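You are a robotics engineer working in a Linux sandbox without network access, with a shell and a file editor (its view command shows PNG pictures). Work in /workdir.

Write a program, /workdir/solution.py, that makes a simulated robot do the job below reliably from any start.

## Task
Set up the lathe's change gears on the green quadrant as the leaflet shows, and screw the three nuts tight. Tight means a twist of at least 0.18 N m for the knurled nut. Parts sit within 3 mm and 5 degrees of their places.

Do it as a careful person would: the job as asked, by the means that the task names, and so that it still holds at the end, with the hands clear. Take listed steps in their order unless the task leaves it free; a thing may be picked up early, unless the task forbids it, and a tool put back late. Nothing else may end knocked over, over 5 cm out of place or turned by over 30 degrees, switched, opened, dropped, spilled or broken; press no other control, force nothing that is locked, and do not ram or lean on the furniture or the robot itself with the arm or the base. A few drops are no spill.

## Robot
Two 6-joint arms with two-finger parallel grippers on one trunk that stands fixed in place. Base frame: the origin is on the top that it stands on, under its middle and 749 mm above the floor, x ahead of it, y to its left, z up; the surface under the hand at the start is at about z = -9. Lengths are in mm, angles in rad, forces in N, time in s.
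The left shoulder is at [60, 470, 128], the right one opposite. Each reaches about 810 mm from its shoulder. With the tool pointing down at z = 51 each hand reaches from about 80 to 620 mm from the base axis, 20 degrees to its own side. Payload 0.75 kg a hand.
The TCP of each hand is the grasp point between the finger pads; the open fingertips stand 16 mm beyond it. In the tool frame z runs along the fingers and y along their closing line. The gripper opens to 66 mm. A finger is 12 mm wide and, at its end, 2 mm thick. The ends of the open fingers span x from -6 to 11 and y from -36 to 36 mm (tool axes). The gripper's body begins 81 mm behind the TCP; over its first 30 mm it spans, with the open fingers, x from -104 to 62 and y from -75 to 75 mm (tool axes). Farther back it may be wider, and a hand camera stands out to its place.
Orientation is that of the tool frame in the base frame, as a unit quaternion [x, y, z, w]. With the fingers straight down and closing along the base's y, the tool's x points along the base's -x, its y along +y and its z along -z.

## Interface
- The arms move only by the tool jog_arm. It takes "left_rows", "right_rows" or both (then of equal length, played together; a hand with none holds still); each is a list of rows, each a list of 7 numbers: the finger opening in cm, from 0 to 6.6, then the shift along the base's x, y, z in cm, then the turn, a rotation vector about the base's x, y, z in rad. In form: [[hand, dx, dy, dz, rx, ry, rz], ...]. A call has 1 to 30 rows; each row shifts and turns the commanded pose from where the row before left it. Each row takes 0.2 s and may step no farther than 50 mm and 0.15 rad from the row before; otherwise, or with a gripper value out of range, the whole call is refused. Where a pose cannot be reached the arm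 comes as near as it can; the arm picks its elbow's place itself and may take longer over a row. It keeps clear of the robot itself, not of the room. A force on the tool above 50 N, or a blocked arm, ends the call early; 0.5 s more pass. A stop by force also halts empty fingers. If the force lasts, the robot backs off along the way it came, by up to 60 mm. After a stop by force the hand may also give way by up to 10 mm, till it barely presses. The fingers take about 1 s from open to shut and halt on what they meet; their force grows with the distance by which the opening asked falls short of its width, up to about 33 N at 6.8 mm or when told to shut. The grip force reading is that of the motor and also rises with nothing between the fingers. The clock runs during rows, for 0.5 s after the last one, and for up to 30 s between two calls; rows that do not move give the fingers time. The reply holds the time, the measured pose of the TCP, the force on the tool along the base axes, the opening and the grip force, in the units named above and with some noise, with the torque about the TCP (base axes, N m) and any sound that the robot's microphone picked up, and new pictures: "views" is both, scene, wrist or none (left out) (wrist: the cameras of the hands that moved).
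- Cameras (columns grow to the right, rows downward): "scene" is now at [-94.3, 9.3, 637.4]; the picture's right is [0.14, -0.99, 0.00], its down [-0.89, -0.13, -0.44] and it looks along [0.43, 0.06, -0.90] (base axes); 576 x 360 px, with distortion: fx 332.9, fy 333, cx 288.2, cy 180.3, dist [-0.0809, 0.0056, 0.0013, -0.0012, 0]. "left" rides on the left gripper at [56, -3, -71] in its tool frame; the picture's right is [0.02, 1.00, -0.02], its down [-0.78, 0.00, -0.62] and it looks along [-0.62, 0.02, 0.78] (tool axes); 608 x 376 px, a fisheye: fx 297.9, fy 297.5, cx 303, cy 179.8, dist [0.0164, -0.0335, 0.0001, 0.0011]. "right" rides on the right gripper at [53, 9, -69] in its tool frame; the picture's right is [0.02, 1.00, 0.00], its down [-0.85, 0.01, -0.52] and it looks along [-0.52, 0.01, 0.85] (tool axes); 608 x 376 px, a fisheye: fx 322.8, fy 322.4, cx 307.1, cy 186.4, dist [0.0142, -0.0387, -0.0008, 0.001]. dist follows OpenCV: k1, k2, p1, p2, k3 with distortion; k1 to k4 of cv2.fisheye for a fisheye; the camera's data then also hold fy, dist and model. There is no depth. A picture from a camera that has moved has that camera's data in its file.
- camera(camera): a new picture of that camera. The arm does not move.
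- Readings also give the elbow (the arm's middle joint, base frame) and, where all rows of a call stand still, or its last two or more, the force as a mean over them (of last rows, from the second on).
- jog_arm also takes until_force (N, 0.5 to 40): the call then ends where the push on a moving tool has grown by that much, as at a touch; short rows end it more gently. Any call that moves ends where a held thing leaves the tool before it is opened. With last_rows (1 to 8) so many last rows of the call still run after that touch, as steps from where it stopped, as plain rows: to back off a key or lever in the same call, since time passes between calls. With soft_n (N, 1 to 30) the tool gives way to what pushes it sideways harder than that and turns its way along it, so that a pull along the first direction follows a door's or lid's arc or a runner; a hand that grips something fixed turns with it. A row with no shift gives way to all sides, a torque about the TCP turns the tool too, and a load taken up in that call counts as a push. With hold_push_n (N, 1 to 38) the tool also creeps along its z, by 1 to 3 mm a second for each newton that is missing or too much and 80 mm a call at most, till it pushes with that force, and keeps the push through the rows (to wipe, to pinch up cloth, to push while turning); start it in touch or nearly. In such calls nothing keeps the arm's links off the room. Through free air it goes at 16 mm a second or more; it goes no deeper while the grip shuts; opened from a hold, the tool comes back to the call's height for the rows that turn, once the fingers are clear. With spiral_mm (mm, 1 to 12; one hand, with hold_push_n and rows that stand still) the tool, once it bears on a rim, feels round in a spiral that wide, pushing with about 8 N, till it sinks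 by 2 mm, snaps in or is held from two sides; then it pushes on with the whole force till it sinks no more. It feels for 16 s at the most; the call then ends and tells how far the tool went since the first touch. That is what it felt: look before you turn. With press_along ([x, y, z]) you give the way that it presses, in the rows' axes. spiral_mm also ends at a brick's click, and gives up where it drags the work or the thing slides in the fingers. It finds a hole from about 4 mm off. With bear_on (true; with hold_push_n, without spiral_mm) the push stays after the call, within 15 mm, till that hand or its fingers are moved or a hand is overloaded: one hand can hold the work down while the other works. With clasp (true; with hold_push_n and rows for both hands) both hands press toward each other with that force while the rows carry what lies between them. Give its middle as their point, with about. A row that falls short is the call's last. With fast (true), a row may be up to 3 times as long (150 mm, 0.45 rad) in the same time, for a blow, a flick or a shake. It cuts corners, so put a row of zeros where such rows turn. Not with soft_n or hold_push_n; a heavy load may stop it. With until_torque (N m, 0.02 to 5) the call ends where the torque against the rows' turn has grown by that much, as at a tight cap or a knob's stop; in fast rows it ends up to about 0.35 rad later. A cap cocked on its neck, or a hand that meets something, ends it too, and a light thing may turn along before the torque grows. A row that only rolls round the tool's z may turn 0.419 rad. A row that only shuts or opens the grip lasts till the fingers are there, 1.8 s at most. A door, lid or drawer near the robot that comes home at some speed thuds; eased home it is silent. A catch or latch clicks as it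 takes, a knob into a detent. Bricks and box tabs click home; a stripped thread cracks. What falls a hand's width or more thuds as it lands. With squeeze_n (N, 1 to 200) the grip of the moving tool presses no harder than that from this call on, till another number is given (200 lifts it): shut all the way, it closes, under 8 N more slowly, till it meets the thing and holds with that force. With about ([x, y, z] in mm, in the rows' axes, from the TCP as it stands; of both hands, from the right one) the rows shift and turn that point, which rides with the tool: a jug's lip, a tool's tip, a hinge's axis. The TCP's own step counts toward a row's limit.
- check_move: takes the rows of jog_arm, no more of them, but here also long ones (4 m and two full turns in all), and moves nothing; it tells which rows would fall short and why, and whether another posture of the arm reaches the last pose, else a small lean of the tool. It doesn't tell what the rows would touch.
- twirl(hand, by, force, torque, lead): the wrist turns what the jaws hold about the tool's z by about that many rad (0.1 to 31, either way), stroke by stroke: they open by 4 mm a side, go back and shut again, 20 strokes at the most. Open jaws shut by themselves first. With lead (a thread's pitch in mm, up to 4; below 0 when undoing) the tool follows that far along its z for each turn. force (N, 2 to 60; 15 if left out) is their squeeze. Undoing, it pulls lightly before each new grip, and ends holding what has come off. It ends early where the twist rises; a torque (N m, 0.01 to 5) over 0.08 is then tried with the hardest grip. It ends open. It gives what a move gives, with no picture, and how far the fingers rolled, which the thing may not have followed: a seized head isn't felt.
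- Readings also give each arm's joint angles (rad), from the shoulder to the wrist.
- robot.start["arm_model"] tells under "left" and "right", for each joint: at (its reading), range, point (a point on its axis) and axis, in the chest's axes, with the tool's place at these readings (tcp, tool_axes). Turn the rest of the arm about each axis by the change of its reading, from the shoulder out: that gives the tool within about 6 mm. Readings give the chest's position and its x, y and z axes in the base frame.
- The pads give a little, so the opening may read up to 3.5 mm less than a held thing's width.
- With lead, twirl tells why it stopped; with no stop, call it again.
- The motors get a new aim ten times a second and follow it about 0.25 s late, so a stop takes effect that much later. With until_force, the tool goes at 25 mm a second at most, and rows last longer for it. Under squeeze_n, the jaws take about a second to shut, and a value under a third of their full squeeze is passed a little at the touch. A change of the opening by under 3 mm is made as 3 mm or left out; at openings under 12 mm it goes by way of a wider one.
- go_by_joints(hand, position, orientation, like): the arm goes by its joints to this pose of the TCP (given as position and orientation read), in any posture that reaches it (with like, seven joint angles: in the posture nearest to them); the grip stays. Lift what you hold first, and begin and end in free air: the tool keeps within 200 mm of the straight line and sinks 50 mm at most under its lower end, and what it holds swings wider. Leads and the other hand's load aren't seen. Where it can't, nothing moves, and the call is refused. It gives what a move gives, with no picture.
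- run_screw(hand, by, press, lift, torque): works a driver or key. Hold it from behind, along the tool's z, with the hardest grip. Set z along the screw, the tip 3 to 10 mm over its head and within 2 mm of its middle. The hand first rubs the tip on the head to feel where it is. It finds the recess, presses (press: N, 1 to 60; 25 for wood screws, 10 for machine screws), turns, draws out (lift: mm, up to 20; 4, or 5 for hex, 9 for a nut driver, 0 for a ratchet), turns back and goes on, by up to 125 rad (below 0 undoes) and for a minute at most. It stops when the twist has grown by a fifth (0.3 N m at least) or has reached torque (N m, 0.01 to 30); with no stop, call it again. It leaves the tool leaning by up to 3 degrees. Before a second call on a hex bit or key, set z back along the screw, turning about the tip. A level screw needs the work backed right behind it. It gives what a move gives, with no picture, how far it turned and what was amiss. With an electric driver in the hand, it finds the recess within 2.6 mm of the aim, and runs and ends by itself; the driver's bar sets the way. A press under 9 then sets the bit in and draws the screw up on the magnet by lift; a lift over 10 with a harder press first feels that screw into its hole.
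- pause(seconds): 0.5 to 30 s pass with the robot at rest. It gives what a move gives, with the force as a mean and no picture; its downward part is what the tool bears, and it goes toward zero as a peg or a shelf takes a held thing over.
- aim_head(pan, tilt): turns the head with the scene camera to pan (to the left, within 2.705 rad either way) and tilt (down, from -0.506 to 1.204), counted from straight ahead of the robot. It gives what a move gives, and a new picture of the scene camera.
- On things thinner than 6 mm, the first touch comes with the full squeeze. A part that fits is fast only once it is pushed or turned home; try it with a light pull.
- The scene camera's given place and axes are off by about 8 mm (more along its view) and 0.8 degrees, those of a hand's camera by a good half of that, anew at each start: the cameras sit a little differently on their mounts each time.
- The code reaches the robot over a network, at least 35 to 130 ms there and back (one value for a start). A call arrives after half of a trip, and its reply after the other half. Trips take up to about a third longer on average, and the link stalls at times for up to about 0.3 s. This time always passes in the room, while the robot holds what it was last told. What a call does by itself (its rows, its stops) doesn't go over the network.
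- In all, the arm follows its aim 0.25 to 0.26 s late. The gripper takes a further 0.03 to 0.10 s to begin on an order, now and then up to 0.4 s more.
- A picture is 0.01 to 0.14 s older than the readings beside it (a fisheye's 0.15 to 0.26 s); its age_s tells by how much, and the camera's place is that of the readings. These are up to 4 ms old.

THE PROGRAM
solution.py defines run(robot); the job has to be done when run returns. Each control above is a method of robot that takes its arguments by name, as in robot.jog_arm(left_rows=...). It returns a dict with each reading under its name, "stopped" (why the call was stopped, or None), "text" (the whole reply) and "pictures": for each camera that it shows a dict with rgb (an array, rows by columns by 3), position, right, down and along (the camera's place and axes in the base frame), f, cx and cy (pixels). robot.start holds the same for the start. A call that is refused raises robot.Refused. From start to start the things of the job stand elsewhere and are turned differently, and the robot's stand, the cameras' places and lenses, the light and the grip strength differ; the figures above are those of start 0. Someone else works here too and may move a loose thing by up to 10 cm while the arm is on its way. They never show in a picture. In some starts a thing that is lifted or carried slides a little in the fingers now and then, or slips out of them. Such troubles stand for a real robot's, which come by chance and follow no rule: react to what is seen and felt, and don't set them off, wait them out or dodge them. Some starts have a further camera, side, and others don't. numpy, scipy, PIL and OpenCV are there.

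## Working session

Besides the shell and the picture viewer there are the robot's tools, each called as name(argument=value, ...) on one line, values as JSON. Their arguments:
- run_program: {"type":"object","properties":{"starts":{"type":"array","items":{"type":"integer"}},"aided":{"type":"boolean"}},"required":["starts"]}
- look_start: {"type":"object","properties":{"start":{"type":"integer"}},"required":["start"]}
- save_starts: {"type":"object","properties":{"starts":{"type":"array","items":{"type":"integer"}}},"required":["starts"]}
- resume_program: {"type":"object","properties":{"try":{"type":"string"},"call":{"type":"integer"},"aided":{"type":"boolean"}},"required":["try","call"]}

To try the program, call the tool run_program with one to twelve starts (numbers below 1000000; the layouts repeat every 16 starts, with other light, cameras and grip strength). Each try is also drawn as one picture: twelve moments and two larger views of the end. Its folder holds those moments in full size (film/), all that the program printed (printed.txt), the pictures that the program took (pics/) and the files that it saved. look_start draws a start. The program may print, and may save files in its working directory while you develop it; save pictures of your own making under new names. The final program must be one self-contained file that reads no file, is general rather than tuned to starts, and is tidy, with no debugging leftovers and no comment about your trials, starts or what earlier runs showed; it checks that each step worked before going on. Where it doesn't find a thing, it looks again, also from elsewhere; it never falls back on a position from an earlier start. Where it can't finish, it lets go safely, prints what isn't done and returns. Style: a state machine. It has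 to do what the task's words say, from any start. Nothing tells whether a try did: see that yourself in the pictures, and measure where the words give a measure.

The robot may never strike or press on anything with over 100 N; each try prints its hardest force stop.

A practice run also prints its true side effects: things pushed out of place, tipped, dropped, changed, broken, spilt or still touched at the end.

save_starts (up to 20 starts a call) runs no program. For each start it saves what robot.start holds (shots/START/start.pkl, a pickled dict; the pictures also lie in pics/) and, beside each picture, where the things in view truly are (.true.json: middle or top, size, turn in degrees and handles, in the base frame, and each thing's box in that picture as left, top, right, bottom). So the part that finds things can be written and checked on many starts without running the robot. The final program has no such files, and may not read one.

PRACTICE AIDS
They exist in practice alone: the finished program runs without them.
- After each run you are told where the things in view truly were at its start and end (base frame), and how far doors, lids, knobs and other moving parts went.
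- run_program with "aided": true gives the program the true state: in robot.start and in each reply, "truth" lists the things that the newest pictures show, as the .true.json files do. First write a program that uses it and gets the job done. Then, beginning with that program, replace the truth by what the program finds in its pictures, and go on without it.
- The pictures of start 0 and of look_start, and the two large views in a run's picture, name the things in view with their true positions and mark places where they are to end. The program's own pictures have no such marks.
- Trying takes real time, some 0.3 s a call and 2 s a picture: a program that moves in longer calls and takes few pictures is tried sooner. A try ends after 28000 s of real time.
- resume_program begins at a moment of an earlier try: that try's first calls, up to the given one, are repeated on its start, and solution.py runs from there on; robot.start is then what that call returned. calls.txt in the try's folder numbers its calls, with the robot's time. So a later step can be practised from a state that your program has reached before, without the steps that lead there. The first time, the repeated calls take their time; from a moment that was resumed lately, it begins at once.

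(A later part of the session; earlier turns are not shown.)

View /workdir/view/a.png

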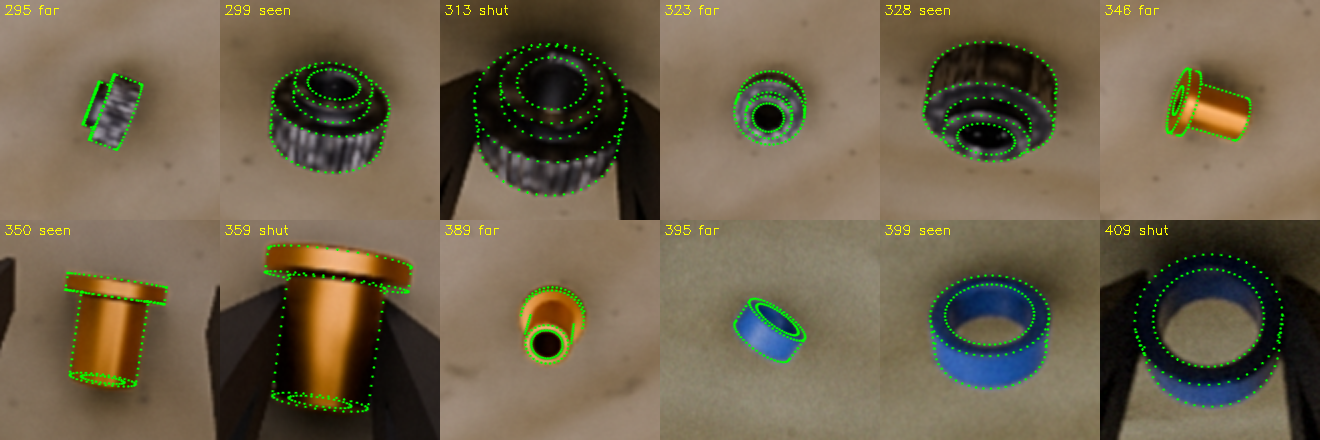

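```bash
cd /workdir; ls; wc -l src/*
```

```text
__pycache__
a.txt
an1.py
an2.py
an3.py
b.txt
build.sh
cal0.pkl
cal10.pkl
cal2.pkl
cal4.pkl
cal5.pkl
cal6.pkl
cal7.pkl
cal8.pkl
data.py
dev.py
devtail.py
exp.sh
final.py
gears.py
lab.py
mkset.py
mont.py
p_all.py
pics
plot.py
pr.py
probe_survey.py
runs
set1.pkl
sfm.py
sfm0.pkl
sfm1.pkl
sfm3.pkl
sfm9.pkl
shots
solution.py
src
src_028
start0
sub.py
t1.py
t_b.py
t_c.py
t_cal.py
t_d.py
t_e.py
t_f.py
t_g.py
t_h.py
t_i.py
t_p.py
t_q.py
tr.py
view
x1.py
x2.py
x3.py
  120 src/a_geometry.py
  112 src/b_shot.py
   77 src/c_model.py
  165 src/d_arm.py
  137 src/e_calib.py
   85 src/f_outline.py
   70 src/g_quadrant.py
  189 src/h_parts.py
  138 src/i_bench.py
  101 src/j_room.py
  478 src/k_job.py
 1672 total
```

```bash
cd /workdir; cat src/k_job*
```

```text
# ---------------------------------------------------------------- the job

class Step(NamedTuple):
    """A part, its stud counted from the middle one, its height over the plate, and the gear it meshes with."""
    kind: Kind
    stud: int
    level: float
    mate: Kind = None

    def __str__(self):
        return f"{self.kind.name} on the {('first', 'middle', 'last')[self.stud + 1]} stud"


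# The leaflet's steps. The first stud is the one by the red dot.
LEAFLET = (Step(BUSH, -1, 0), Step(BUSH, 0, 0), Step(BUSH, 1, 0),
           Step(IRON, 0, 4), Step(STEEL, -1, 4, IRON), Step(COLLAR, 1, 4),
           Step(BRASS, 0, 14), Step(FIBRE, 1, 14, BRASS), Step(COLLAR, -1, 14),
           Step(BAR, 0, 24), Step(NUT, -1, 32), Step(NUT, 0, 32), Step(NUT, 1, 32))
# The twist that a nut needs, and what the wrist's own friction adds to its reading.
TIGHT, WRIST_FRICTION = 0.18, 0.05
# How many setbacks and regrips one step may take.
PATIENCE = 12

# Views that calibrate an arm, as for the left one: the point looked at (None for the quadrant),
# the hand's yaw from the arm's direction, the camera's distance, and the hand's pitch and roll.
CALIBRATION_VIEWS = (((330, 260), -0.5, 260, 0.1, 0.2), ((240, 220), 1.1, 250, 0.3, 0),
                     ((140, 200), 0.1, 240, -0.15, -0.25), ((250, 170), -1.4, 230, 0.3, 0),
                     (None, -1.1, 200, 0, 0.25), (None, -0.4, 175, 0, 0), (None, 0, 220, -0.3, 0),
                     (None, 0.3, 180, 0.15, -0.3), (None, 1.1, 185, 0, 0), ((270, 130), 2.2, 230, 0.2, 0))


class State(Enum):
    PREPARE = "prepare"
    CALIBRATE = "calibrate"
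    SURVEY = "survey"
    SEARCH = "search"
    APPROACH = "approach"
    GRASP = "grasp"
    SET_DOWN = "set_down"
    CARRY = "carry"
    THREAD = "thread"
    SCREW = "screw"
    PRESS = "press"
    INSPECT = "inspect"
    RECOVER = "recover"
    FINISH = "finish"


class Job:
    """The state machine. Each state is a method that returns the next state or raises a Setback.
    One arm works at a time while the other is parked."""

    def __init__(self, robot):
        self.robot = robot
        self.arms = [Arm(robot, hand) for hand in ("left", "right")]
        self.steps, self.fitted = list(LEAFLET), {}
        self.bench, self.scene_pose, self.quadrant, self.room = -5.0, None, None, None
        self.arm, self.part, self.grip = self.arms[0], None, None
        self.begin_step()

    def begin_step(self):
        self.setbacks, self.regrips, self.tried = 0, 0, []
        self.on_stud, self.felt_home, self.released_at = False, False, 0.0

    def run(self):
        state = State.PREPARE
        while state and self.setbacks < PATIENCE + 6:
            say(self, state)  #D
            try:
                state = getattr(self, state.value)()
            except (Setback, self.robot.Refused, ValueError, cv2.error) as trouble:
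                if not isinstance(trouble, Setback): print(__import__("traceback").format_exc())  #D
                print(f"Setback in {state.value}: {trouble}")
                self.setbacks += 1
                state = State.RECOVER if self.setbacks < PATIENCE + 3 else State.FINISH
        for step in self.steps:
            print(f"Not done: {step}")

    @property
    def step(self):
        return self.steps[0]

    @property
    def scale(self):
        return self.quadrant.scale

    @property
    def target(self):
        return self.quadrant.point(self.step.stud, self.step.level)

    @property
    def exhausted(self):
        return self.setbacks + self.regrips >= PATIENCE

    def height_of(self, level):
        """How far a level on the stud lies above the present step's seat."""
        return (level - self.step.level) * self.scale

    # ---- moving about

    def park(self):
        arm = self.arm
        pose = frame(DOWN, [280, 470 * arm.side, 260])
        if length(arm.pose[:3, 3] - pose[:3, 3]) > 45:
            if self.room:
                self.room.rise(arm)
            arm.go(*(self.room and self.room.route(arm, pose) or [arm.solve(pose)]))
            arm.anchor()

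    def use(self, arm):
        if arm is not self.arm:
            self.park()
            self.arm = arm

    def travel(self, options):
        """Takes a hand to above the best of these options and returns its pose."""
        options = sorted(options, key=lambda option: option.cost)
        self.use(options[0].arm if options else self.arm)
        option, aims = self.room.choose(options)
        self.use(option.arm)
        self.arm.go(*aims)
        return option.pose

    # ---- getting to know the bench

    def scene(self):
        shot = Shot(self.robot.camera(camera="scene")["pictures"]["scene"])
        if self.scene_pose is not None:
            shot.pose = self.scene_pose
        return shot

    def viewpoint(self, arm, point, turn, distance):
        """The hand's pose, so turned, from which its camera has a point in free view."""
        sight = arm.mount[:3, 3] + distance * np.array([-0.37, 0, 0.93])
        return self.room.above(frame(turn, point - turn @ sight + 6 * UP))

    def calibration_view(self, point, yaw, distance, pitch, roll):
        arm, out = self.arm, self.arm.outward(point)
        pose = self.viewpoint(arm, point, facing(out + yaw * arm.side, pitch, roll * arm.side), distance)
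        poses = [shifted(pose, -back * spokes(way))
                 for back in range(0, 120, 15) for way in (out, 0, np.pi)[:3 if back else 1]]
        clear = self.room.clearance(poses, arm.opening)
        return self.view(Option(rank, arm, pose) for rank, pose in enumerate(poses) if clear[rank] > 20)

    def close_view(self, point):
        options = (Option(1.5 * abs(pitch), arm, self.viewpoint(arm, point, facing(yaw, pitch), 215))
                   for arm in self.arms for yaw in turn_of(8) + self.setbacks for pitch in (0, 0.3, -0.3, -0.6))
        return self.view(self.room.priced(options, Arm.OPEN, margin=20))

    def view(self, options):
        """A picture from the best of these options, or None if no hand can get to any."""
        try:
            self.travel(options)
        except NoWay:
            return None
        return self.arm.look()

    def prepare(self):
        for self.arm in self.arms:
            self.park()
        self.robot.aim_head(pan=0, tilt=1.15)
        return State.CALIBRATE

    def calibrate(self):
        """Finds the arms' and cameras' errors, the bench's height and the quadrant."""
        scene, shots, close = self.scene(), [], []
        near = Quadrant.spot(scene, self.bench)
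        self.room = Room(Overview(scene, self.bench), Spot(near, 100, None))
        for arm in self.arms:
            self.use(arm)
            for place, yaw, *rest in CALIBRATION_VIEWS:
                point = np.array([place[0], place[1] * arm.side, 0.0]) if place else near + 10 * UP
                shot = self.calibration_view(point, yaw + 0.3 * np.sin(2 * self.setbacks), *rest)
                shots += [shot] if shot else []
                close += [shot] if shot and not place else []
        self.park()
        dump("cal", scene, shots)  #D
        calibration = Calibration(self.arms, scene, shots, self.bench)
        agreed = calibration.solve()
        print("  agreed", agreed, "bench %.1f" % calibration.bench)  #D
        for arm in self.arms:
            if sum(shot.arm is arm and count >= 8 for shot, count in zip(shots, agreed)) < 5:
                raise Setback(f"the {arm.hand} hand's pictures do not agree")
        self.bench, self.scene_pose = calibration.bench, scene.pose
        self.quadrant = Quadrant(close, Quadrant.spot(scene, self.bench), self.bench)
        print("  quadrant", self.quadrant.pose[:3, 3], "%.3f %.3f" % (self.quadrant.yaw, self.scale))  #D
        return State.SURVEY

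    def survey(self):
        """Sees from the head what now lies where."""
        self.park()
        overview = Overview(self.scene(), self.bench)
        self.room = Room(overview, self.quadrant, overview.spots(self.quadrant))
        return State.FINISH if self.exhausted else State.SEARCH

    # ---- fetching a part

    def fitters(self):
        """The arms that can work at the present stud, each with how awkward that is for it."""
        stretches = {arm: arm.stretch(self.target) for arm in self.arms}
        limit = max(555, min(stretches.values()))
        return {arm: ((stretch - 470) / 100) ** 2 for arm, stretch in stretches.items() if stretch <= limit}

    def tries_at(self, place):
        return [pose for pose in self.tried if length(pose[:2, 3] - place[:2]) < 20]

    def promise(self, spot):
        """Ranks a spot: low if it looks like the next part and lies handy for it."""
        unlike = spot.unlike(self.step.kind, self.scale)
        handy = min(abs(arm.stretch(spot.place) - 390) for arm in self.fitters())
        rival = unlike - min(spot.unlike(kind, self.scale) for kind in KINDS)
        return max(unlike, 2.3) + min(rival, 1) + min(handy / 250, 0.8) + 0.5 * len(self.tries_at(spot.place))

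    def search(self):
        """Looks closely at the likeliest spots, then all over the bench, till it sees the next part."""
        for arm in self.arms:
            arm.opening = Arm.OPEN
        spots = sorted(self.room.spots, key=self.promise)
        places = [spot.place for spot in spots] + list(Chart((10, -490), (560, 500), self.bench, 122).places)
        while places:
            place = places.pop(0)
            shot = self.close_view(place)
            if not shot:
                continue
            places = [other for other in places if length(other - place) > 60]
            for spot in [*spots, *Overview(shot, self.bench).spots(self.quadrant)]:
                part = spot.identify(shot, self.scale) if length(spot.place - place) < 100 else None
                if spot.place is place: keep("far", shot, part or Part(self.step.kind, self.scale, place), place[:2], "unlike %.1f" % spot.unlike(self.step.kind, self.scale), part and part.finds)  #D
                if part and part.kind is self.step.kind:
                    self.part = part
                    self.room.spots = [other for other in spots if spot.distance(other.place) > 2]
                    return State.APPROACH
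        self.regrips += 3
        raise Setback(f"no {self.step.kind.name} is to be seen")

    def approach(self):
        """Brings a hand over the part and looks once more, in case it has been moved."""
        part, fitters = self.part, self.fitters()
        opening = min(part.kind.grip * self.scale + 18, Arm.OPEN)
        options = []
        for arm in self.arms:
            arm.opening = opening
            for cost, pose in part.holds():
                again = sum(1.5 + np.cos(yaw_of(pose) - yaw_of(other)) for other in self.tries_at(pose[:3, 3]))
                options.append(Option(max(cost, fitters.get(arm, 3)) + again, arm, pose))
        goal = self.travel(self.room.priced(options, opening))
        self.tried.append(goal)
        self.arm.reach(shifted(goal, 42 * UP))
        place, yaw, shot = part.place, part.yaw, self.arm.look()
        sure = part.follow(shot, 8)
        keep("seen", shot, part, "%s sure %.2f" % (self.arm.hand, sure), part.place - place)  #D
        if sure < 0.33:
            raise Setback(f"the {part.kind.name} is no longer there")
        turn = part.yaw - yaw if part.kind is BAR or part.tilt else 0
        self.grip = inverse(flat_frame(*part.place, turn) @ shifted(goal, -place)) @ part.pose
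        return State.GRASP

    def holding(self):
        return self.arm.opening == 0 and abs(self.arm.width - self.step.kind.grip * self.scale + 1) < 2.5

    def grasp(self):
        arm, part = self.arm, self.part
        goal = part.pose @ inverse(self.grip)
        arm.settle(shifted(goal, (26 if part.tilt else part.height + 6) * UP), (1.2, 4, 0.02))
        arm.settle(goal, (0.8, 0.8, 0.012))
        arm.spread(0)
        if not self.holding():
            raise Setback(f"the fingers did not shut on the {part.kind.name}")
        across = arm.pose[:3, 1] * (1, 1, 0)
        part.pose = expected = shifted(part.pose, across * ((arm.pose[:3, 3] - part.place) @ across))
        shot = arm.look()
        sure = part.follow(shot, 3)
        keep("shut", shot, part, "w %.1f sure %.2f" % (arm.width - part.kind.grip * self.scale, sure), difference(part.pose, expected)[:3] @ arm.pose[:3, :3])  #D
        if sure < 0.33:
            part.pose = expected
        square = length(self.grip[:2, 3]) < 5 and self.grip[2, 2] < -0.999
        self.grip = inverse(arm.pose) @ part.pose
        self.room.rise(arm)
        return State.CARRY if square and arm in self.fitters() else State.SET_DOWN

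    def set_down(self):
        """Puts the part, as upright as it will go, where an arm that reaches the stud can take it squarely."""
        arm, room, part = self.arm, self.room, self.part
        places = Chart((130, -300), (400, 301), self.bench, 15).places
        spare = np.minimum(room.distance(places + 5 * UP) - part.kind.radius * self.scale,
                           room.distance(places + 150 * UP) - 45)
        stretch = np.min([fitter.stretch(places) for fitter in self.fitters()], axis=0)
        costs = np.maximum(45 - spare, 0) / 8 + length(places - arm.pose[:3, 3]) / 400
        costs += sum(((value - 430) / 130) ** 4 for value in (stretch, arm.stretch(places)))
        tilt = max(np.arccos(np.clip(-self.grip[2, 2], -1, 1)) - Part.LEAN, 0)
        options = (Option(costs[k], arm, part.resting(places[k], yaw, tilt) @ inverse(self.grip))
                   for k in [k for k in np.argsort(costs) if spare[k] > 10][:36:3] for yaw in turn_of(12) + self.setbacks)
        goal = self.travel(room.priced(options, arm.width + 16))
        arm.reach(shifted(goal, 25 * UP))
        arm.settle(shifted(goal, 12 * UP), (2, 3, 0.015))
        height = arm.lower(goal, 7, -1.5)
        print("  put", goal[:2, 3], "%.1f" % height, arm.force)  #D
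        arm.release(16)
        self.regrips += 1
        return State.SURVEY

    # ---- fitting it

    def carry(self):
        """Brings the part over its stud and sees whether it has slid in the fingers."""
        arm, part = self.arm, self.part
        out = arm.outward(self.target)
        yaws = [out + 2.2] if part.kind is NUT else [self.quadrant.yaw, self.quadrant.yaw + np.pi]
        goal = self.travel(Option(abs(wrapped(yaw - out)), arm, self.seat(yaw) @ inverse(self.grip)) for yaw in yaws)
        arm.settle(shifted(goal, (self.height_of(Quadrant.STUD) + 14) * UP), (2, 3, 0.02))
        if not self.holding():
            raise Setback(f"the {part.kind.name} is no longer in the hand")
        shot = arm.look()
        part.pose = arm.pose @ self.grip
        sure = part.follow(shot, 6)
        grip = inverse(arm.pose) @ part.pose
        keep("hover", shot, part, "sure %.2f" % sure, (difference(grip, self.grip) * S6)[[0, 1, 5]], "stretch %.0f" % arm.stretch(self.target))  #D
        if length(grip[:3, 3] - self.grip[:3, 3]) > 1.5 + 0.3 * self.regrips and (sure > 0.35 or self.regrips < 3):
            self.room.rise(arm)
            return State.SET_DOWN
        if part.kind.teeth and sure > 0.55:
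            self.grip = grip
        return State.THREAD

    def seat(self, hand_yaw):
        """The part's pose on its stud with the hand turned about so: along the studs, or tooth in gap."""
        kind, mate = self.step.kind, self.fitted.get(self.step.mate)
        yaw = hand_yaw - yaw_of(inverse(self.grip))
        if kind is BAR:
            yaw += wrapped(self.quadrant.yaw - yaw, np.pi)
        elif mate:
            toward = bearing(self.target - mate.place)
            meshing = toward + np.pi + (np.pi - mate.kind.teeth * (mate.yaw - toward)) / kind.teeth
            yaw += wrapped(meshing - yaw, 2 * np.pi / kind.teeth)
        return flat_frame(*self.target, yaw)

    def entered(self):
        """Whether the part in the hand is so far on that it can be let go."""
        kind = self.step.kind
        limit = self.height_of(BUSH.height) - 1.8 if kind.push_fit else 12.3 * self.scale if kind is NUT else 2.5
        return (self.arm.pose @ self.grip)[2, 3] - self.target[2] < limit

    def thread(self):
        """Lowers the part over its stud, rocking it wherever it catches."""
        arm, kind = self.arm, self.step.kind
        self.part.pose = self.seat(yaw_of(arm.pose))
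        goal = self.part.pose @ inverse(self.grip)
        push, floor = (15, self.height_of(BUSH.height) - 7) if kind.push_fit else (8, -3)
        arm.settle(shifted(goal, (self.height_of(Quadrant.STUD) + 4) * UP))
        self.on_stud = True
        self.released_at = arm.lower(goal, push, floor)
        print("  lowered %.1f" % self.released_at, difference(goal, arm.pose)[:2], arm.force)  #D
        for sway in (0, 0.012, 0.024, 0.036):
            if not self.entered():
                arm.wiggle(sway, 0.03 if kind is BAR else 0.1)
                self.released_at = arm.lower(goal, push, floor)
                print("  wiggled %.1f" % self.released_at, difference(goal, arm.pose)[:2], arm.force)  #D
        if not self.entered():
            raise Setback(f"the {kind.name} does not go on")
        if kind is NUT:
            return State.SCREW
        arm.release(10)
        return State.PRESS if kind.push_fit else State.INSPECT

    def over_stud(self, height, pad=2.5):
        """The hand's pose, turned as it is, with its fingertips that far above the step's seat."""
        turn = facing(yaw_of(self.arm.pose))
        return frame(turn, self.target + (height + 16) * UP - pad * turn[:, 0])

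    def stroke(self, pad):
        """Turns the nut as far as the wrist goes; returns the twist at which it stood fast, if it did.
        It creeps once the nut resists, since fingers that slip on it also walk off it."""
        arm, twists, walked = self.arm, [], 0.0
        while len(twists) < 6 and walked < 5 and (twists or arm.spin * arm.joints[5] < 2.3):
            goal = self.over_stud(7 * self.scale, pad)
            push = 5 if arm.pose[2, 3] > goal[2, 3] - 2 and not twists else 0
            arm.steer(goal, push, 0.1 * push, 0.03 if twists else 0.35)
            twist = arm.reply[f"{arm.hand}_ft_torque"][2]
            walked = length(difference(self.over_stud(0, pad), arm.pose)[:2])
            twists = twists + [twist] if twist > TIGHT or walked > 2.5 else []
        print("  stroke", difference(goal, arm.pose)[:3], arm.force, twists)  #D
        return np.median(twists[-3:]) if len(twists) >= 3 else 0.0

    def screw(self):
        arm, tips = self.arm, 7 * self.scale
        for _ in range(14):
            pad = 0 if self.holding() else 2.5
            if pad:
                arm.reach(self.over_stud(tips + 21))
                arm.correct(roll=-2.6 - arm.spin * arm.joints[5])
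                arm.settle(self.over_stud(tips + 19), (1.5, 3, 0.02))
                arm.settle(self.over_stud(tips), (0.8, 1, 0.012))
                arm.spread(0)
            if not self.holding():
                self.on_stud = arm.width > 14
                raise Setback("the fingers do not find the nut on its stud")
            twist = self.stroke(pad)
            arm.release(10)
            if twist >= TIGHT + WRIST_FRICTION:
                self.released_at = 0.0
                return State.PRESS
        raise Setback("the nut does not get tight")

    def press(self):
        """Pushes a gear or collar home with the fingertips, and feels how high it or a nut stands."""
        arm, kind = self.arm, self.step.kind
        push = (43 if self.setbacks else 38) if kind.push_fit else 8
        top = self.over_stud(self.part.height)
        arm.settle(shifted(top, (self.released_at + 6) * UP), (1.5, 2, 0.02))
        arm.spread({NUT: 13, COLLAR: 18.4}.get(kind, 21) * self.scale)
        arm.settle(shifted(top, (self.released_at + 4) * UP), (0.6, 2, 0.012))
        height = arm.lower(top, push)
        for roll in (0.15, -0.25):
            if height > 2 and kind.push_fit:
                print("  stalled %.1f" % height)  #D
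                arm.wiggle(0, roll)
                height = arm.lower(top, push)
        print("  pressed %.1f" % height, difference(top, arm.pose)[:2], arm.force)  #D
        arm.relax()
        if height > 2.5:
            raise Setback(f"the {kind.name} is not home")
        self.felt_home = height > -3
        return State.INSPECT

    def inspect(self):
        """Sees that the part has stayed in its place, and how a gear's teeth stand."""
        arm, part, seat = self.arm, self.part, self.part.pose
        self.room.rise(arm)
        for _ in range(3):
            shot = arm.look()
            sure = part.locate(shot, 2)
            keep("after", shot, part, "sure %.2f" % sure, part.pose[:3, 3] - self.target)  #D
            seen = sure > 0.33 and length(part.pose[:3, 3] - self.target) < 3
            part.pose = part.pose if seen else seat
            if seen or self.felt_home:
                self.fitted[self.steps.pop(0).kind] = part
                self.begin_step()
                return State.SURVEY if self.steps else State.FINISH
            arm.correct(roll=-0.5 * arm.spin * np.sign(arm.joints[5]))
        self.on_stud = False
        raise Setback(f"the {part.kind.name} is not on its stud")

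    # ---- when something has gone wrong, and the end

    def recover(self):
        """Gets the hand clear and goes on from where the part now is: in the hand, on the stud or loose."""
        arm = self.arm
        if self.holding() and not (self.on_stud and self.entered()):
            self.on_stud = False
            arm.relax()
        elif arm.opening == 0:
            arm.release(max(self.step.kind.grip * self.scale - arm.width, 0) + 10)
        if self.room:
            self.room.rise(arm)
        arm.anchor()
        if self.holding():
            return State.SET_DOWN
        if self.exhausted or not self.steps:
            return State.FINISH
        if not self.on_stud:
            return State.SURVEY if self.quadrant else State.PREPARE
        self.released_at = self.height_of(BUSH.height)
        if self.step.kind is NUT:
            arm.spread(NUT.grip * self.scale + 10)
            return State.SCREW
        return State.PRESS if self.step.kind.push_fit else State.INSPECT

    def finish(self):
        arm = self.arm
        if arm.opening == 0:
            arm.lower(at_height(arm.pose, self.bench + 22), 7)
            arm.release(16)
        self.park()


def run(robot):
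    return develop(robot)  #D
    Job(robot).run()
```

```bash
cd /workdir; cat src/a_* src/b_* src/c_* src/d_*
```

```text
from enum import Enum
from functools import cached_property
from typing import NamedTuple

import cv2
import numpy as np
from scipy.ndimage import gaussian_filter1d, map_coordinates
from scipy.spatial.transform import Rotation

# ---------------------------------------------------------------- geometry

UP = np.array([0.0, 0.0, 1.0])
DOWN = np.diag([-1.0, 1.0, -1.0])


def rot(vector):
    return cv2.Rodrigues(np.asarray(vector, float))[0]


def rotvec(matrix):
    return Rotation.from_matrix(matrix).as_rotvec()


def frame(turn=np.eye(3), place=(0, 0, 0)):
    pose = np.eye(4)
    pose[:3, :3] = turn
    pose[:3, 3] = place
    return pose


def flat_frame(x, y, z, yaw):
    return frame(rot([0, 0, yaw]), [x, y, z])


def axes_frame(axes, place):
    u, _, v = np.linalg.svd(np.array(axes, float).T)
    return frame(u @ v, place)


def inverse(pose):
    return frame(pose[:3, :3].T, -pose[:3, :3].T @ pose[:3, 3])


def carry(pose, points):
    return np.asarray(points) @ pose[:3, :3].T + pose[:3, 3]


def shifted(pose, by):
    return frame(pose[:3, :3], pose[:3, 3] + by)


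def at_height(pose, z):
    return shifted(pose, (z - pose[2, 3]) * UP)


def difference(goal, pose):
    """Shift and turn, in base axes, that take pose to goal."""
    return np.r_[goal[:3, 3] - pose[:3, 3], rotvec(goal[:3, :3] @ pose[:3, :3].T)]


def nudged(pose, by):
    return frame(rot(by[3:]) @ pose[:3, :3], pose[:3, 3] + by[:3])


def facing(yaw, pitch=0.0, roll=0.0):
    """Fingers down, with the hand's camera looking toward yaw."""
    return rot([0, 0, yaw]) @ rot([0, pitch, 0]) @ rot([roll, 0, 0]) @ DOWN


def bearing(vector):
    return float(np.arctan2(vector[1], vector[0]))


def yaw_of(pose):
    return bearing(pose[:3, 1]) - np.pi / 2


def wrapped(angle, period=2 * np.pi):
    return (angle + period / 2) % period - period / 2


def length(vectors):
    return np.linalg.norm(vectors, axis=-1)


def unit(vectors):
    return vectors / np.maximum(length(vectors), 1e-9)[..., None]


def spokes(angles):
    angles = np.asarray(angles, float)
    return np.stack([np.cos(angles), np.sin(angles), np.zeros_like(angles)], -1)


def turn_of(count):
    return np.arange(count) * 2 * np.pi / count


def blurred(image, sigma):
    return cv2.GaussianBlur(image, (0, 0), sigma)


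def disc(radius):
    return cv2.getStructuringElement(cv2.MORPH_ELLIPSE, (2 * radius + 1, 2 * radius + 1))


def peak_offset(three):
    """Where a parabola through three samples peaks, counted from the middle one."""
    before, middle, after = three
    return np.clip(0.5 * (before - after) / np.minimum(before - 2 * middle + after, -1e-9), -1, 1)


class Setback(Exception):
    """A step did not work out; the state machine decides how to go on."""


class NoWay(Setback):
    """No hand has room to get where it should."""


# ---------------------------------------------------------------- pictures

# Cross-sections of a finger in tool axes: z, least and greatest x, thickness.
FINGER = ((15, -1, 9, 2.5), (-16, -6, 15, 19), (-36, -9, 21, 42), (-70, -15, 24, 75))


class Shot:
    """A picture with its lens and the pose of its camera."""

    def __init__(self, picture, arm=None):
        self.rgb = np.ascontiguousarray(picture["rgb"])
        self.focal = np.array([picture["f"], picture.get("fy", picture["f"])], float)
        self.centre = np.array([picture["cx"], picture["cy"]], float)
        self.dist = np.r_[picture.get("dist", []), np.zeros(5)][:5]
        self.fisheye = picture.get("model") == "fisheye"
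        self.told = axes_frame([picture[k] for k in ("right", "down", "along")], picture["position"])
        self.pose = self.told
        self.arm = arm
        self.log = np.log(self.rgb.astype(np.float32) + 10)
        if arm:
            self.joints, self.width = arm.joints, arm.width
            self.pose = arm.camera_pose(self)

    @property
    def eye(self):
        return self.pose[:3, 3]

    def project(self, points, widest=1.0):
        x, y, z = np.moveaxis(carry(inverse(self.pose), points), -1, 0)
        k = self.dist
        if self.fisheye:
            r = np.maximum(np.hypot(x, y), 1e-9)
            angle = np.arctan2(r, z)
            gain = angle * np.polyval([*k[3::-1], 1], angle ** 2) / r
            a, b, outside = x * gain, y * gain, angle > widest
        else:
            x, y = x / np.maximum(z, 1e-3), y / np.maximum(z, 1e-3)
            a, b = self.bent(x, y)
            outside = x * x + y * y > 2.6
        pixels = np.stack([a, b], -1) * self.focal + self.centre
        return np.where(outside[..., None], -1e4, pixels)

    def bent(self, x, y):
        k, r2 = self.dist, x * x + y * y
        gain = 1 + r2 * (k[0] + r2 * (k[1] + r2 * k[4]))
        return (x * gain + 2 * k[2] * x * y + k[3] * (r2 + 2 * x * x),
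                y * gain + 2 * k[3] * x * y + k[2] * (r2 + 2 * y * y))

    def shows(self, pixels, margin=2):
        size = np.array(self.rgb.shape[1::-1])
        return ((pixels >= margin) & (pixels <= size - 1 - margin)).all(-1)

    def uncovered(self, pixels):
        """Which of these pixels lie in the picture and off the fingers."""
        return self.shows(pixels, 4) & (self.read(self.colours, pixels[None])[0, :, 3] < 0.5)

    @staticmethod
    def read(image, pixels):
        """The image's values at a grid of pixels."""
        pixels = np.asarray(pixels, np.float32)
        return cv2.remap(image, pixels, None, cv2.INTER_LINEAR, borderMode=cv2.BORDER_REPLICATE)

    def hues(self, sigma):
        """Red against green, green against blue and brightness, all as logarithms."""
        r, g, b = np.moveaxis(blurred(self.log, sigma), -1, 0)
        return np.dstack([r - g, g - b, (r + g + b) / 3])

    def tool(self):
        """The hand's pose at this picture."""
        return self.pose @ inverse(self.arm.mount @ self.arm.seat())

    @cached_property
    def colours(self):
        """The picture, lightly smoothed, with the fingers' cover as a fourth channel."""
        return np.dstack([blurred(self.rgb.astype(np.float32), 0.6), self.fingers.astype(np.float32)])

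    @cached_property
    def fingers(self):
        """Where the fingers cover the picture."""
        cover = np.zeros(self.rgb.shape[:2], np.uint8)
        for side in (-1, 1) if self.arm else ():
            slices = [[(x, side * (self.width / 2 + y), z) for x in (back, front) for y in (0.4, thickness)]
                      for z, back, front, thickness in FINGER]
            for ends in zip(slices, slices[1:]):
                corners = self.project(carry(self.tool(), np.linspace(*ends, 5)), widest=1.4)
                for piece in strokes(corners).reshape(-1, 8, 2):
                    cv2.fillConvexPoly(cover, cv2.convexHull(np.int32(np.round(piece[piece[:, 0] > -1e3]))), 1)
        return cv2.dilate(cover, disc(3)) > 0


class Chart:
    """A level grid in the base frame: columns run along x, rows along y."""

    def __init__(self, low, high, z, step):
        self.low, self.z, self.step = np.array(low, float), z, step
        x, y = np.meshgrid(np.arange(low[0], high[0], step), np.arange(low[1], high[1], step))
        self.points = np.dstack([x, y, np.full(x.shape, z)]).astype(np.float32)

    @property
    def places(self):
        return self.points.reshape(-1, 3).astype(float)

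    def place(self, cells):
        xy = self.low + np.asarray(cells) * self.step
        return np.concatenate([xy, np.full(xy.shape[:-1] + (1,), self.z)], -1)

    def draw(self, shot, image):
        """The image seen from straight above, and where the picture covers the grid."""
        pixels = shot.project(self.points)
        return shot.read(image, pixels), shot.shows(pixels)


# ---------------------------------------------------------------- arm model

class ArmModel:
    """An arm's kinematics, and the errors by which the true hand differs from the read one."""

    MOVING = [0, 1, 3, 4, 5, 6]
    # How large the errors may be: joint zeros, bending under gravity, the camera's seat.
    SPREAD = np.r_[0.015, 0.01, 0.01, 0.05, 0.04, 0.08, 0.006, 0.008, 0.004, 0.004,
                   5, 5, 8, 0.006, 0.006, 0.006]
    # Elbow and wrist stay bent, since the hand cannot be steered when they are straight.
    LEAST_ELBOW, LEAST_WRIST = 0.3, 0.33

    def __init__(self, start, hand):
        model, chest = start["arm_model"][hand], np.array(start["chest position"])
        self.zero = np.array(model["at"])[self.MOVING]
        self.limits = np.array(model["range"])[self.MOVING]
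        self.points = np.array(model["point"])[self.MOVING] + chest
        self.axes = unit(np.array(model["axis"])[self.MOVING])
        self.tool = axes_frame(model["tool_axes"], np.array(model["tcp"]) + chest)
        self.shoulder = self.points[1]
        self.side = float(np.sign(self.shoulder[1]))
        self.spin = np.sign(self.axes[5] @ self.tool[:3, 2])
        self.mount = inverse(self.tool) @ Shot(start["pictures"][hand]).told
        self.errors = np.zeros(len(self.SPREAD))

    def chain(self, joints):
        pose, points, axes = np.eye(4), [], []
        for point, axis, angle in zip(self.points, self.axes, joints - self.zero):
            points.append(carry(pose, point))
            axes.append(pose[:3, :3] @ axis)
            turn = rot(axis * angle)
            pose = pose @ frame(turn, point - turn @ point)
        return pose @ self.tool, np.array(points), np.array(axes)

    def read_pose(self, joints):
        return self.chain(joints)[0]

    def jacobian(self, joints):
        pose, points, axes = self.chain(joints)
        return np.vstack([np.cross(axes, pose[:3, 3] - points).T, axes.T])

    def true_pose(self, joints):
        pose, points, axes = self.chain(joints)
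        arms = np.array([points[4], points[4], pose[:3, 3], pose[:3, 3]]) - points[1:5]
        levers = (arms[:, 0] * axes[1:5, 1] - arms[:, 1] * axes[1:5, 0]) / 300
        return self.read_pose(joints + self.errors[:6] + np.r_[0, levers * self.errors[6:10], 0])

    def seat(self):
        return frame(rot(self.errors[13:]), self.errors[10:13])

    def camera_pose(self, shot):
        return self.true_pose(shot.joints) @ inverse(self.read_pose(shot.joints)) @ shot.told @ self.seat()

    def outward(self, place):
        return bearing(place[:2] - self.shoulder[:2])

    def stretch(self, place):
        return length(np.asarray(place)[..., :2] - self.shoulder[:2])

    def solve(self, goal, near=None):
        """Joint readings at which the hand truly has this pose, or None if it is out of reach."""
        out = self.outward(goal[:3, 3])
        usual = [-self.side * out, 0.2, 1.5, 0, 1.3, self.side * wrapped(yaw_of(goal) - out)]
        joints, weight = np.array(usual if near is None else near, float), np.repeat([1.0, 200.0], 3)
        margin = 0.1 if near is None else -0.05
        for _ in range(40):
            miss = difference(goal, self.true_pose(joints)) * weight
            if np.abs(miss).max() < 0.02:
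                inside = (joints > self.limits[:, 0] + margin) & (joints < self.limits[:, 1] - margin)
                return joints if inside.all() and joints[2] > self.LEAST_ELBOW else None
            slope = self.jacobian(joints + self.errors[:6]) * weight[:, None]
            step = np.linalg.solve(slope.T @ slope + 10 * np.eye(6), slope.T @ miss)
            joints += step * min(1, 0.3 / np.abs(step).max())
            joints[2] = max(joints[2], self.LEAST_ELBOW - 0.05)
        return None


# ---------------------------------------------------------------- moving an arm

class Arm(ArmModel):
    """Moves one arm. Its aim, the commanded joint angles, runs ahead of the soft joints."""

    OPEN = 66.0
    # How far the aim has to lead each joint before friction lets it move.
    SLACK = np.array([0.004, 0.009, 0.004, 0.001, 0.001, 0.003])
    STIFFNESS = np.array([68, 175, 220, 45, 70, 10]) * 1000.0
    # Feedback on the hand's shifts and turns, counted along the arm, across it and upward.
    GAIN = np.array([0.55, 0.55, 0.55, 0.35, 0.35, 0.6])
    NEGLIGIBLE = np.array([0.15, 0.5, 0.4, 0.006, 0.003, 0.005])

    def __init__(self, robot, hand):
        super().__init__(robot.start, hand)
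        self.robot, self.hand, self.opening = robot, hand, self.OPEN
        self.note(robot.start)
        self.aim = self.joints
        self.way = np.zeros(6)

    def note(self, reply):
        """Takes in a reply; the finely read position sharpens the rounded joint angles."""
        joints = np.array(reply[f"{self.hand}_joint angles"])[self.MOVING]
        slope, miss = self.jacobian(joints)[:3], reply[f"{self.hand}_position"] - self.read_pose(joints)[:3, 3]
        self.joints = joints + slope.T @ np.linalg.solve(slope @ slope.T + 3000 * np.eye(3), miss)
        self.width = reply[f"{self.hand}_gripper_width"]
        self.force = np.array(reply.get(f"{self.hand}_mean force", reply[f"{self.hand}_force"]))
        self.reply = reply
        return reply

    @property
    def pose(self):
        return self.true_pose(self.joints)

    def rows(self, poses):
        steps = [difference(b, a) / (10, 10, 10, 1, 1, 1) for a, b in zip([self.read_pose(self.aim), *poses], poses)]
        return {f"{self.hand}_rows": [[self.opening / 10, *map(float, step)] for step in steps]}

    def path(self, aims, pace, pose_at=None):
        """Poses on straight lines from aim to aim, easing in and out."""
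        pose_at, poses = pose_at or self.read_pose, []
        for first, last in zip([self.aim, *aims], aims):
            start, end = (pose_at(aim)[:3, 3] for aim in (first, last))
            count = int(max(length(end - start), 250 * np.abs(last - first)[[0, 3, 4, 5]].sum()) / pace) + 1
            for share in (1 - np.cos(np.linspace(0, np.pi, count + 1)[1:])) / 2:
                poses.append(frame(pose_at(first + share * (last - first))[:3, :3], start + share * (end - start)))
        return poses

    def allowed(self, aims):
        """Whether the robot would follow these aims without meeting itself."""
        return "would fall short" not in self.robot.check_move(**self.rows(self.path(aims, 220)[:30]))["text"]

    def play(self, *aims, rest=0, pace=20, **options):
        """Leads the aim through these joint angles, then stands still for some rows."""
        aim = aims[-1] if aims else self.aim
        (name, rows), = self.rows(self.path(aims, pace) + [self.read_pose(aim)] * rest).items()
        self.aim = aim
        while rows:
            batch, rows = rows[:30], rows[30:]
            reply = self.note(self.robot.jog_arm(**{name: batch}, **({} if rows else options)))
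            trace(self)  #D
            if reply["stopped"] or any("out of reach" in key for key in reply):
                self.aim = self.joints
                raise Setback(f"the {self.hand} arm was stopped: {reply['stopped'] or 'out of reach'}")
        return reply

    def anchor(self):
        """Makes the aim known again by giving it outright. The hand has to be in free air."""
        pose = self.read_pose(self.joints)
        self.aim = self.joints
        self.note(self.robot.go_by_joints(hand=self.hand, position=pose[:3, 3].tolist(),
                                          orientation=Rotation.from_matrix(pose[:3, :3]).as_quat().tolist()))

    def go(self, *aims):
        """Moves through these joint angles without feedback."""
        self.way = np.sign(aims[-1] - [self.joints, *aims][-2])
        self.play(*aims)

    def lead(self, step, pace=10, creep=0.0):
        """Changes the aim so that the joints move by this much. The last of a roll may be crept through."""
        way = np.where(np.abs(step) > 0.0008, np.sign(step), self.way)
        aim, self.way = self.aim + step + (way - self.way) * self.SLACK * (not self.touching), way
        shares = (1, 0.67, 0.33, 0) if creep else (0,)
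        self.play(*(aim - share * creep * np.eye(6)[5] for share in shares), pace=pace)

    def reach(self, goal):
        """Goes straight to a pose nearby."""
        joints = self.solve(goal, self.joints)
        if joints is None:
            raise Setback(f"the {self.hand} arm cannot reach there")
        self.lead(joints - self.joints, pace=12)

    def correct(self, move=np.zeros(6), relief=np.zeros(3), roll=0.0):
        """Moves the hand a little, takes some of the force off it, and rolls it about its axis."""
        slope = self.jacobian(self.joints + self.errors[:6])
        step = np.linalg.solve(slope, move) + slope[:3].T @ relief / self.STIFFNESS
        step /= max(np.abs(step).max() / 0.15, 1)
        step[5] += self.spin * roll
        self.lead(step, 20 if roll else 10, self.spin * np.clip(roll, 0, 0.03))

    @property
    def touching(self):
        return self.force[2] > 4.5

    def steer(self, goal, push=None, sink=1.5, roll=0.0):
        """One step of feedback toward a pose. With push, the hand sinks instead of keeping the
        pose's height, and once it touches it presses straight down with that force."""
        axes = np.kron(np.eye(2), rot(self.outward(goal[:3, 3]) * UP))
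        miss, relief = difference(goal, self.pose) @ axes, np.zeros(3)
        move = axes @ (miss * (np.abs(miss) > self.NEGLIGIBLE) * self.GAIN)
        if push is not None:
            relief[:2] = 0.4 * unit(self.force[:2]) * np.clip(length(self.force[:2]) - 4, 0, 6) * self.touching
            move[2] = -np.clip(0.3 * (push - self.force[2]), 0, 0.7) if self.touching else -sink
            relief[2] = np.clip(0.5 * (self.force[2] - push), -3, 10) * self.touching
        self.correct(move, relief, roll)

    def settle(self, goal, within=(0.6, 1.2, 0.012), steps=14):
        """Steers till the hand is near a pose: sideways, in height and in its turn."""
        for _ in range(steps):
            miss = difference(goal, self.pose)
            if np.less([length(miss[:2]), abs(miss[2]), length(miss[3:])], within).all():
                return True
            if self.force[2] > 16 or length(self.force) > 28:
                raise Setback(f"the {self.hand} hand met something")
            self.steer(goal)
        return False

    def lower(self, goal, push, floor=-4.0):
        """Sinks toward a pose till something bears the push; returns the height left above the pose."""
        still = 0
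        for _ in range(90):
            before = self.pose[2, 3]
            self.steer(goal, push)
            height = self.pose[2, 3] - goal[2, 3]
            still = 0 if before - self.pose[2, 3] > 0.25 else still + (self.force[2] > push - 2.5)
            if still >= 3 or height < floor:
                break
        return height

    def relax(self):
        for _ in range(4):
            if self.touching:
                self.correct(relief=0.85 * self.force)

    def wiggle(self, sway, roll):
        """Rocks the wrist round a small spiral while it twists to and fro."""
        beats = np.arange(1, 19)
        radius = sway * np.minimum(beats / 8, 1) * (beats < 18)
        steps = np.zeros((len(beats), 6))
        steps[:, 3:5] = radius[:, None] * spokes(beats * np.pi / 4)[:, :2]
        steps[:, 5] = roll * np.sin(beats * np.pi / 3)
        self.play(*(self.aim + steps), pace=45)

    def spread(self, opening):
        self.opening = float(np.clip(opening, 0, self.OPEN))
        self.play(rest=3)

    def release(self, by):
        self.relax()
        self.spread(self.width + by)

    def look(self):
        return Shot(self.play(rest=1, views="wrist")["pictures"][self.hand], self)
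```

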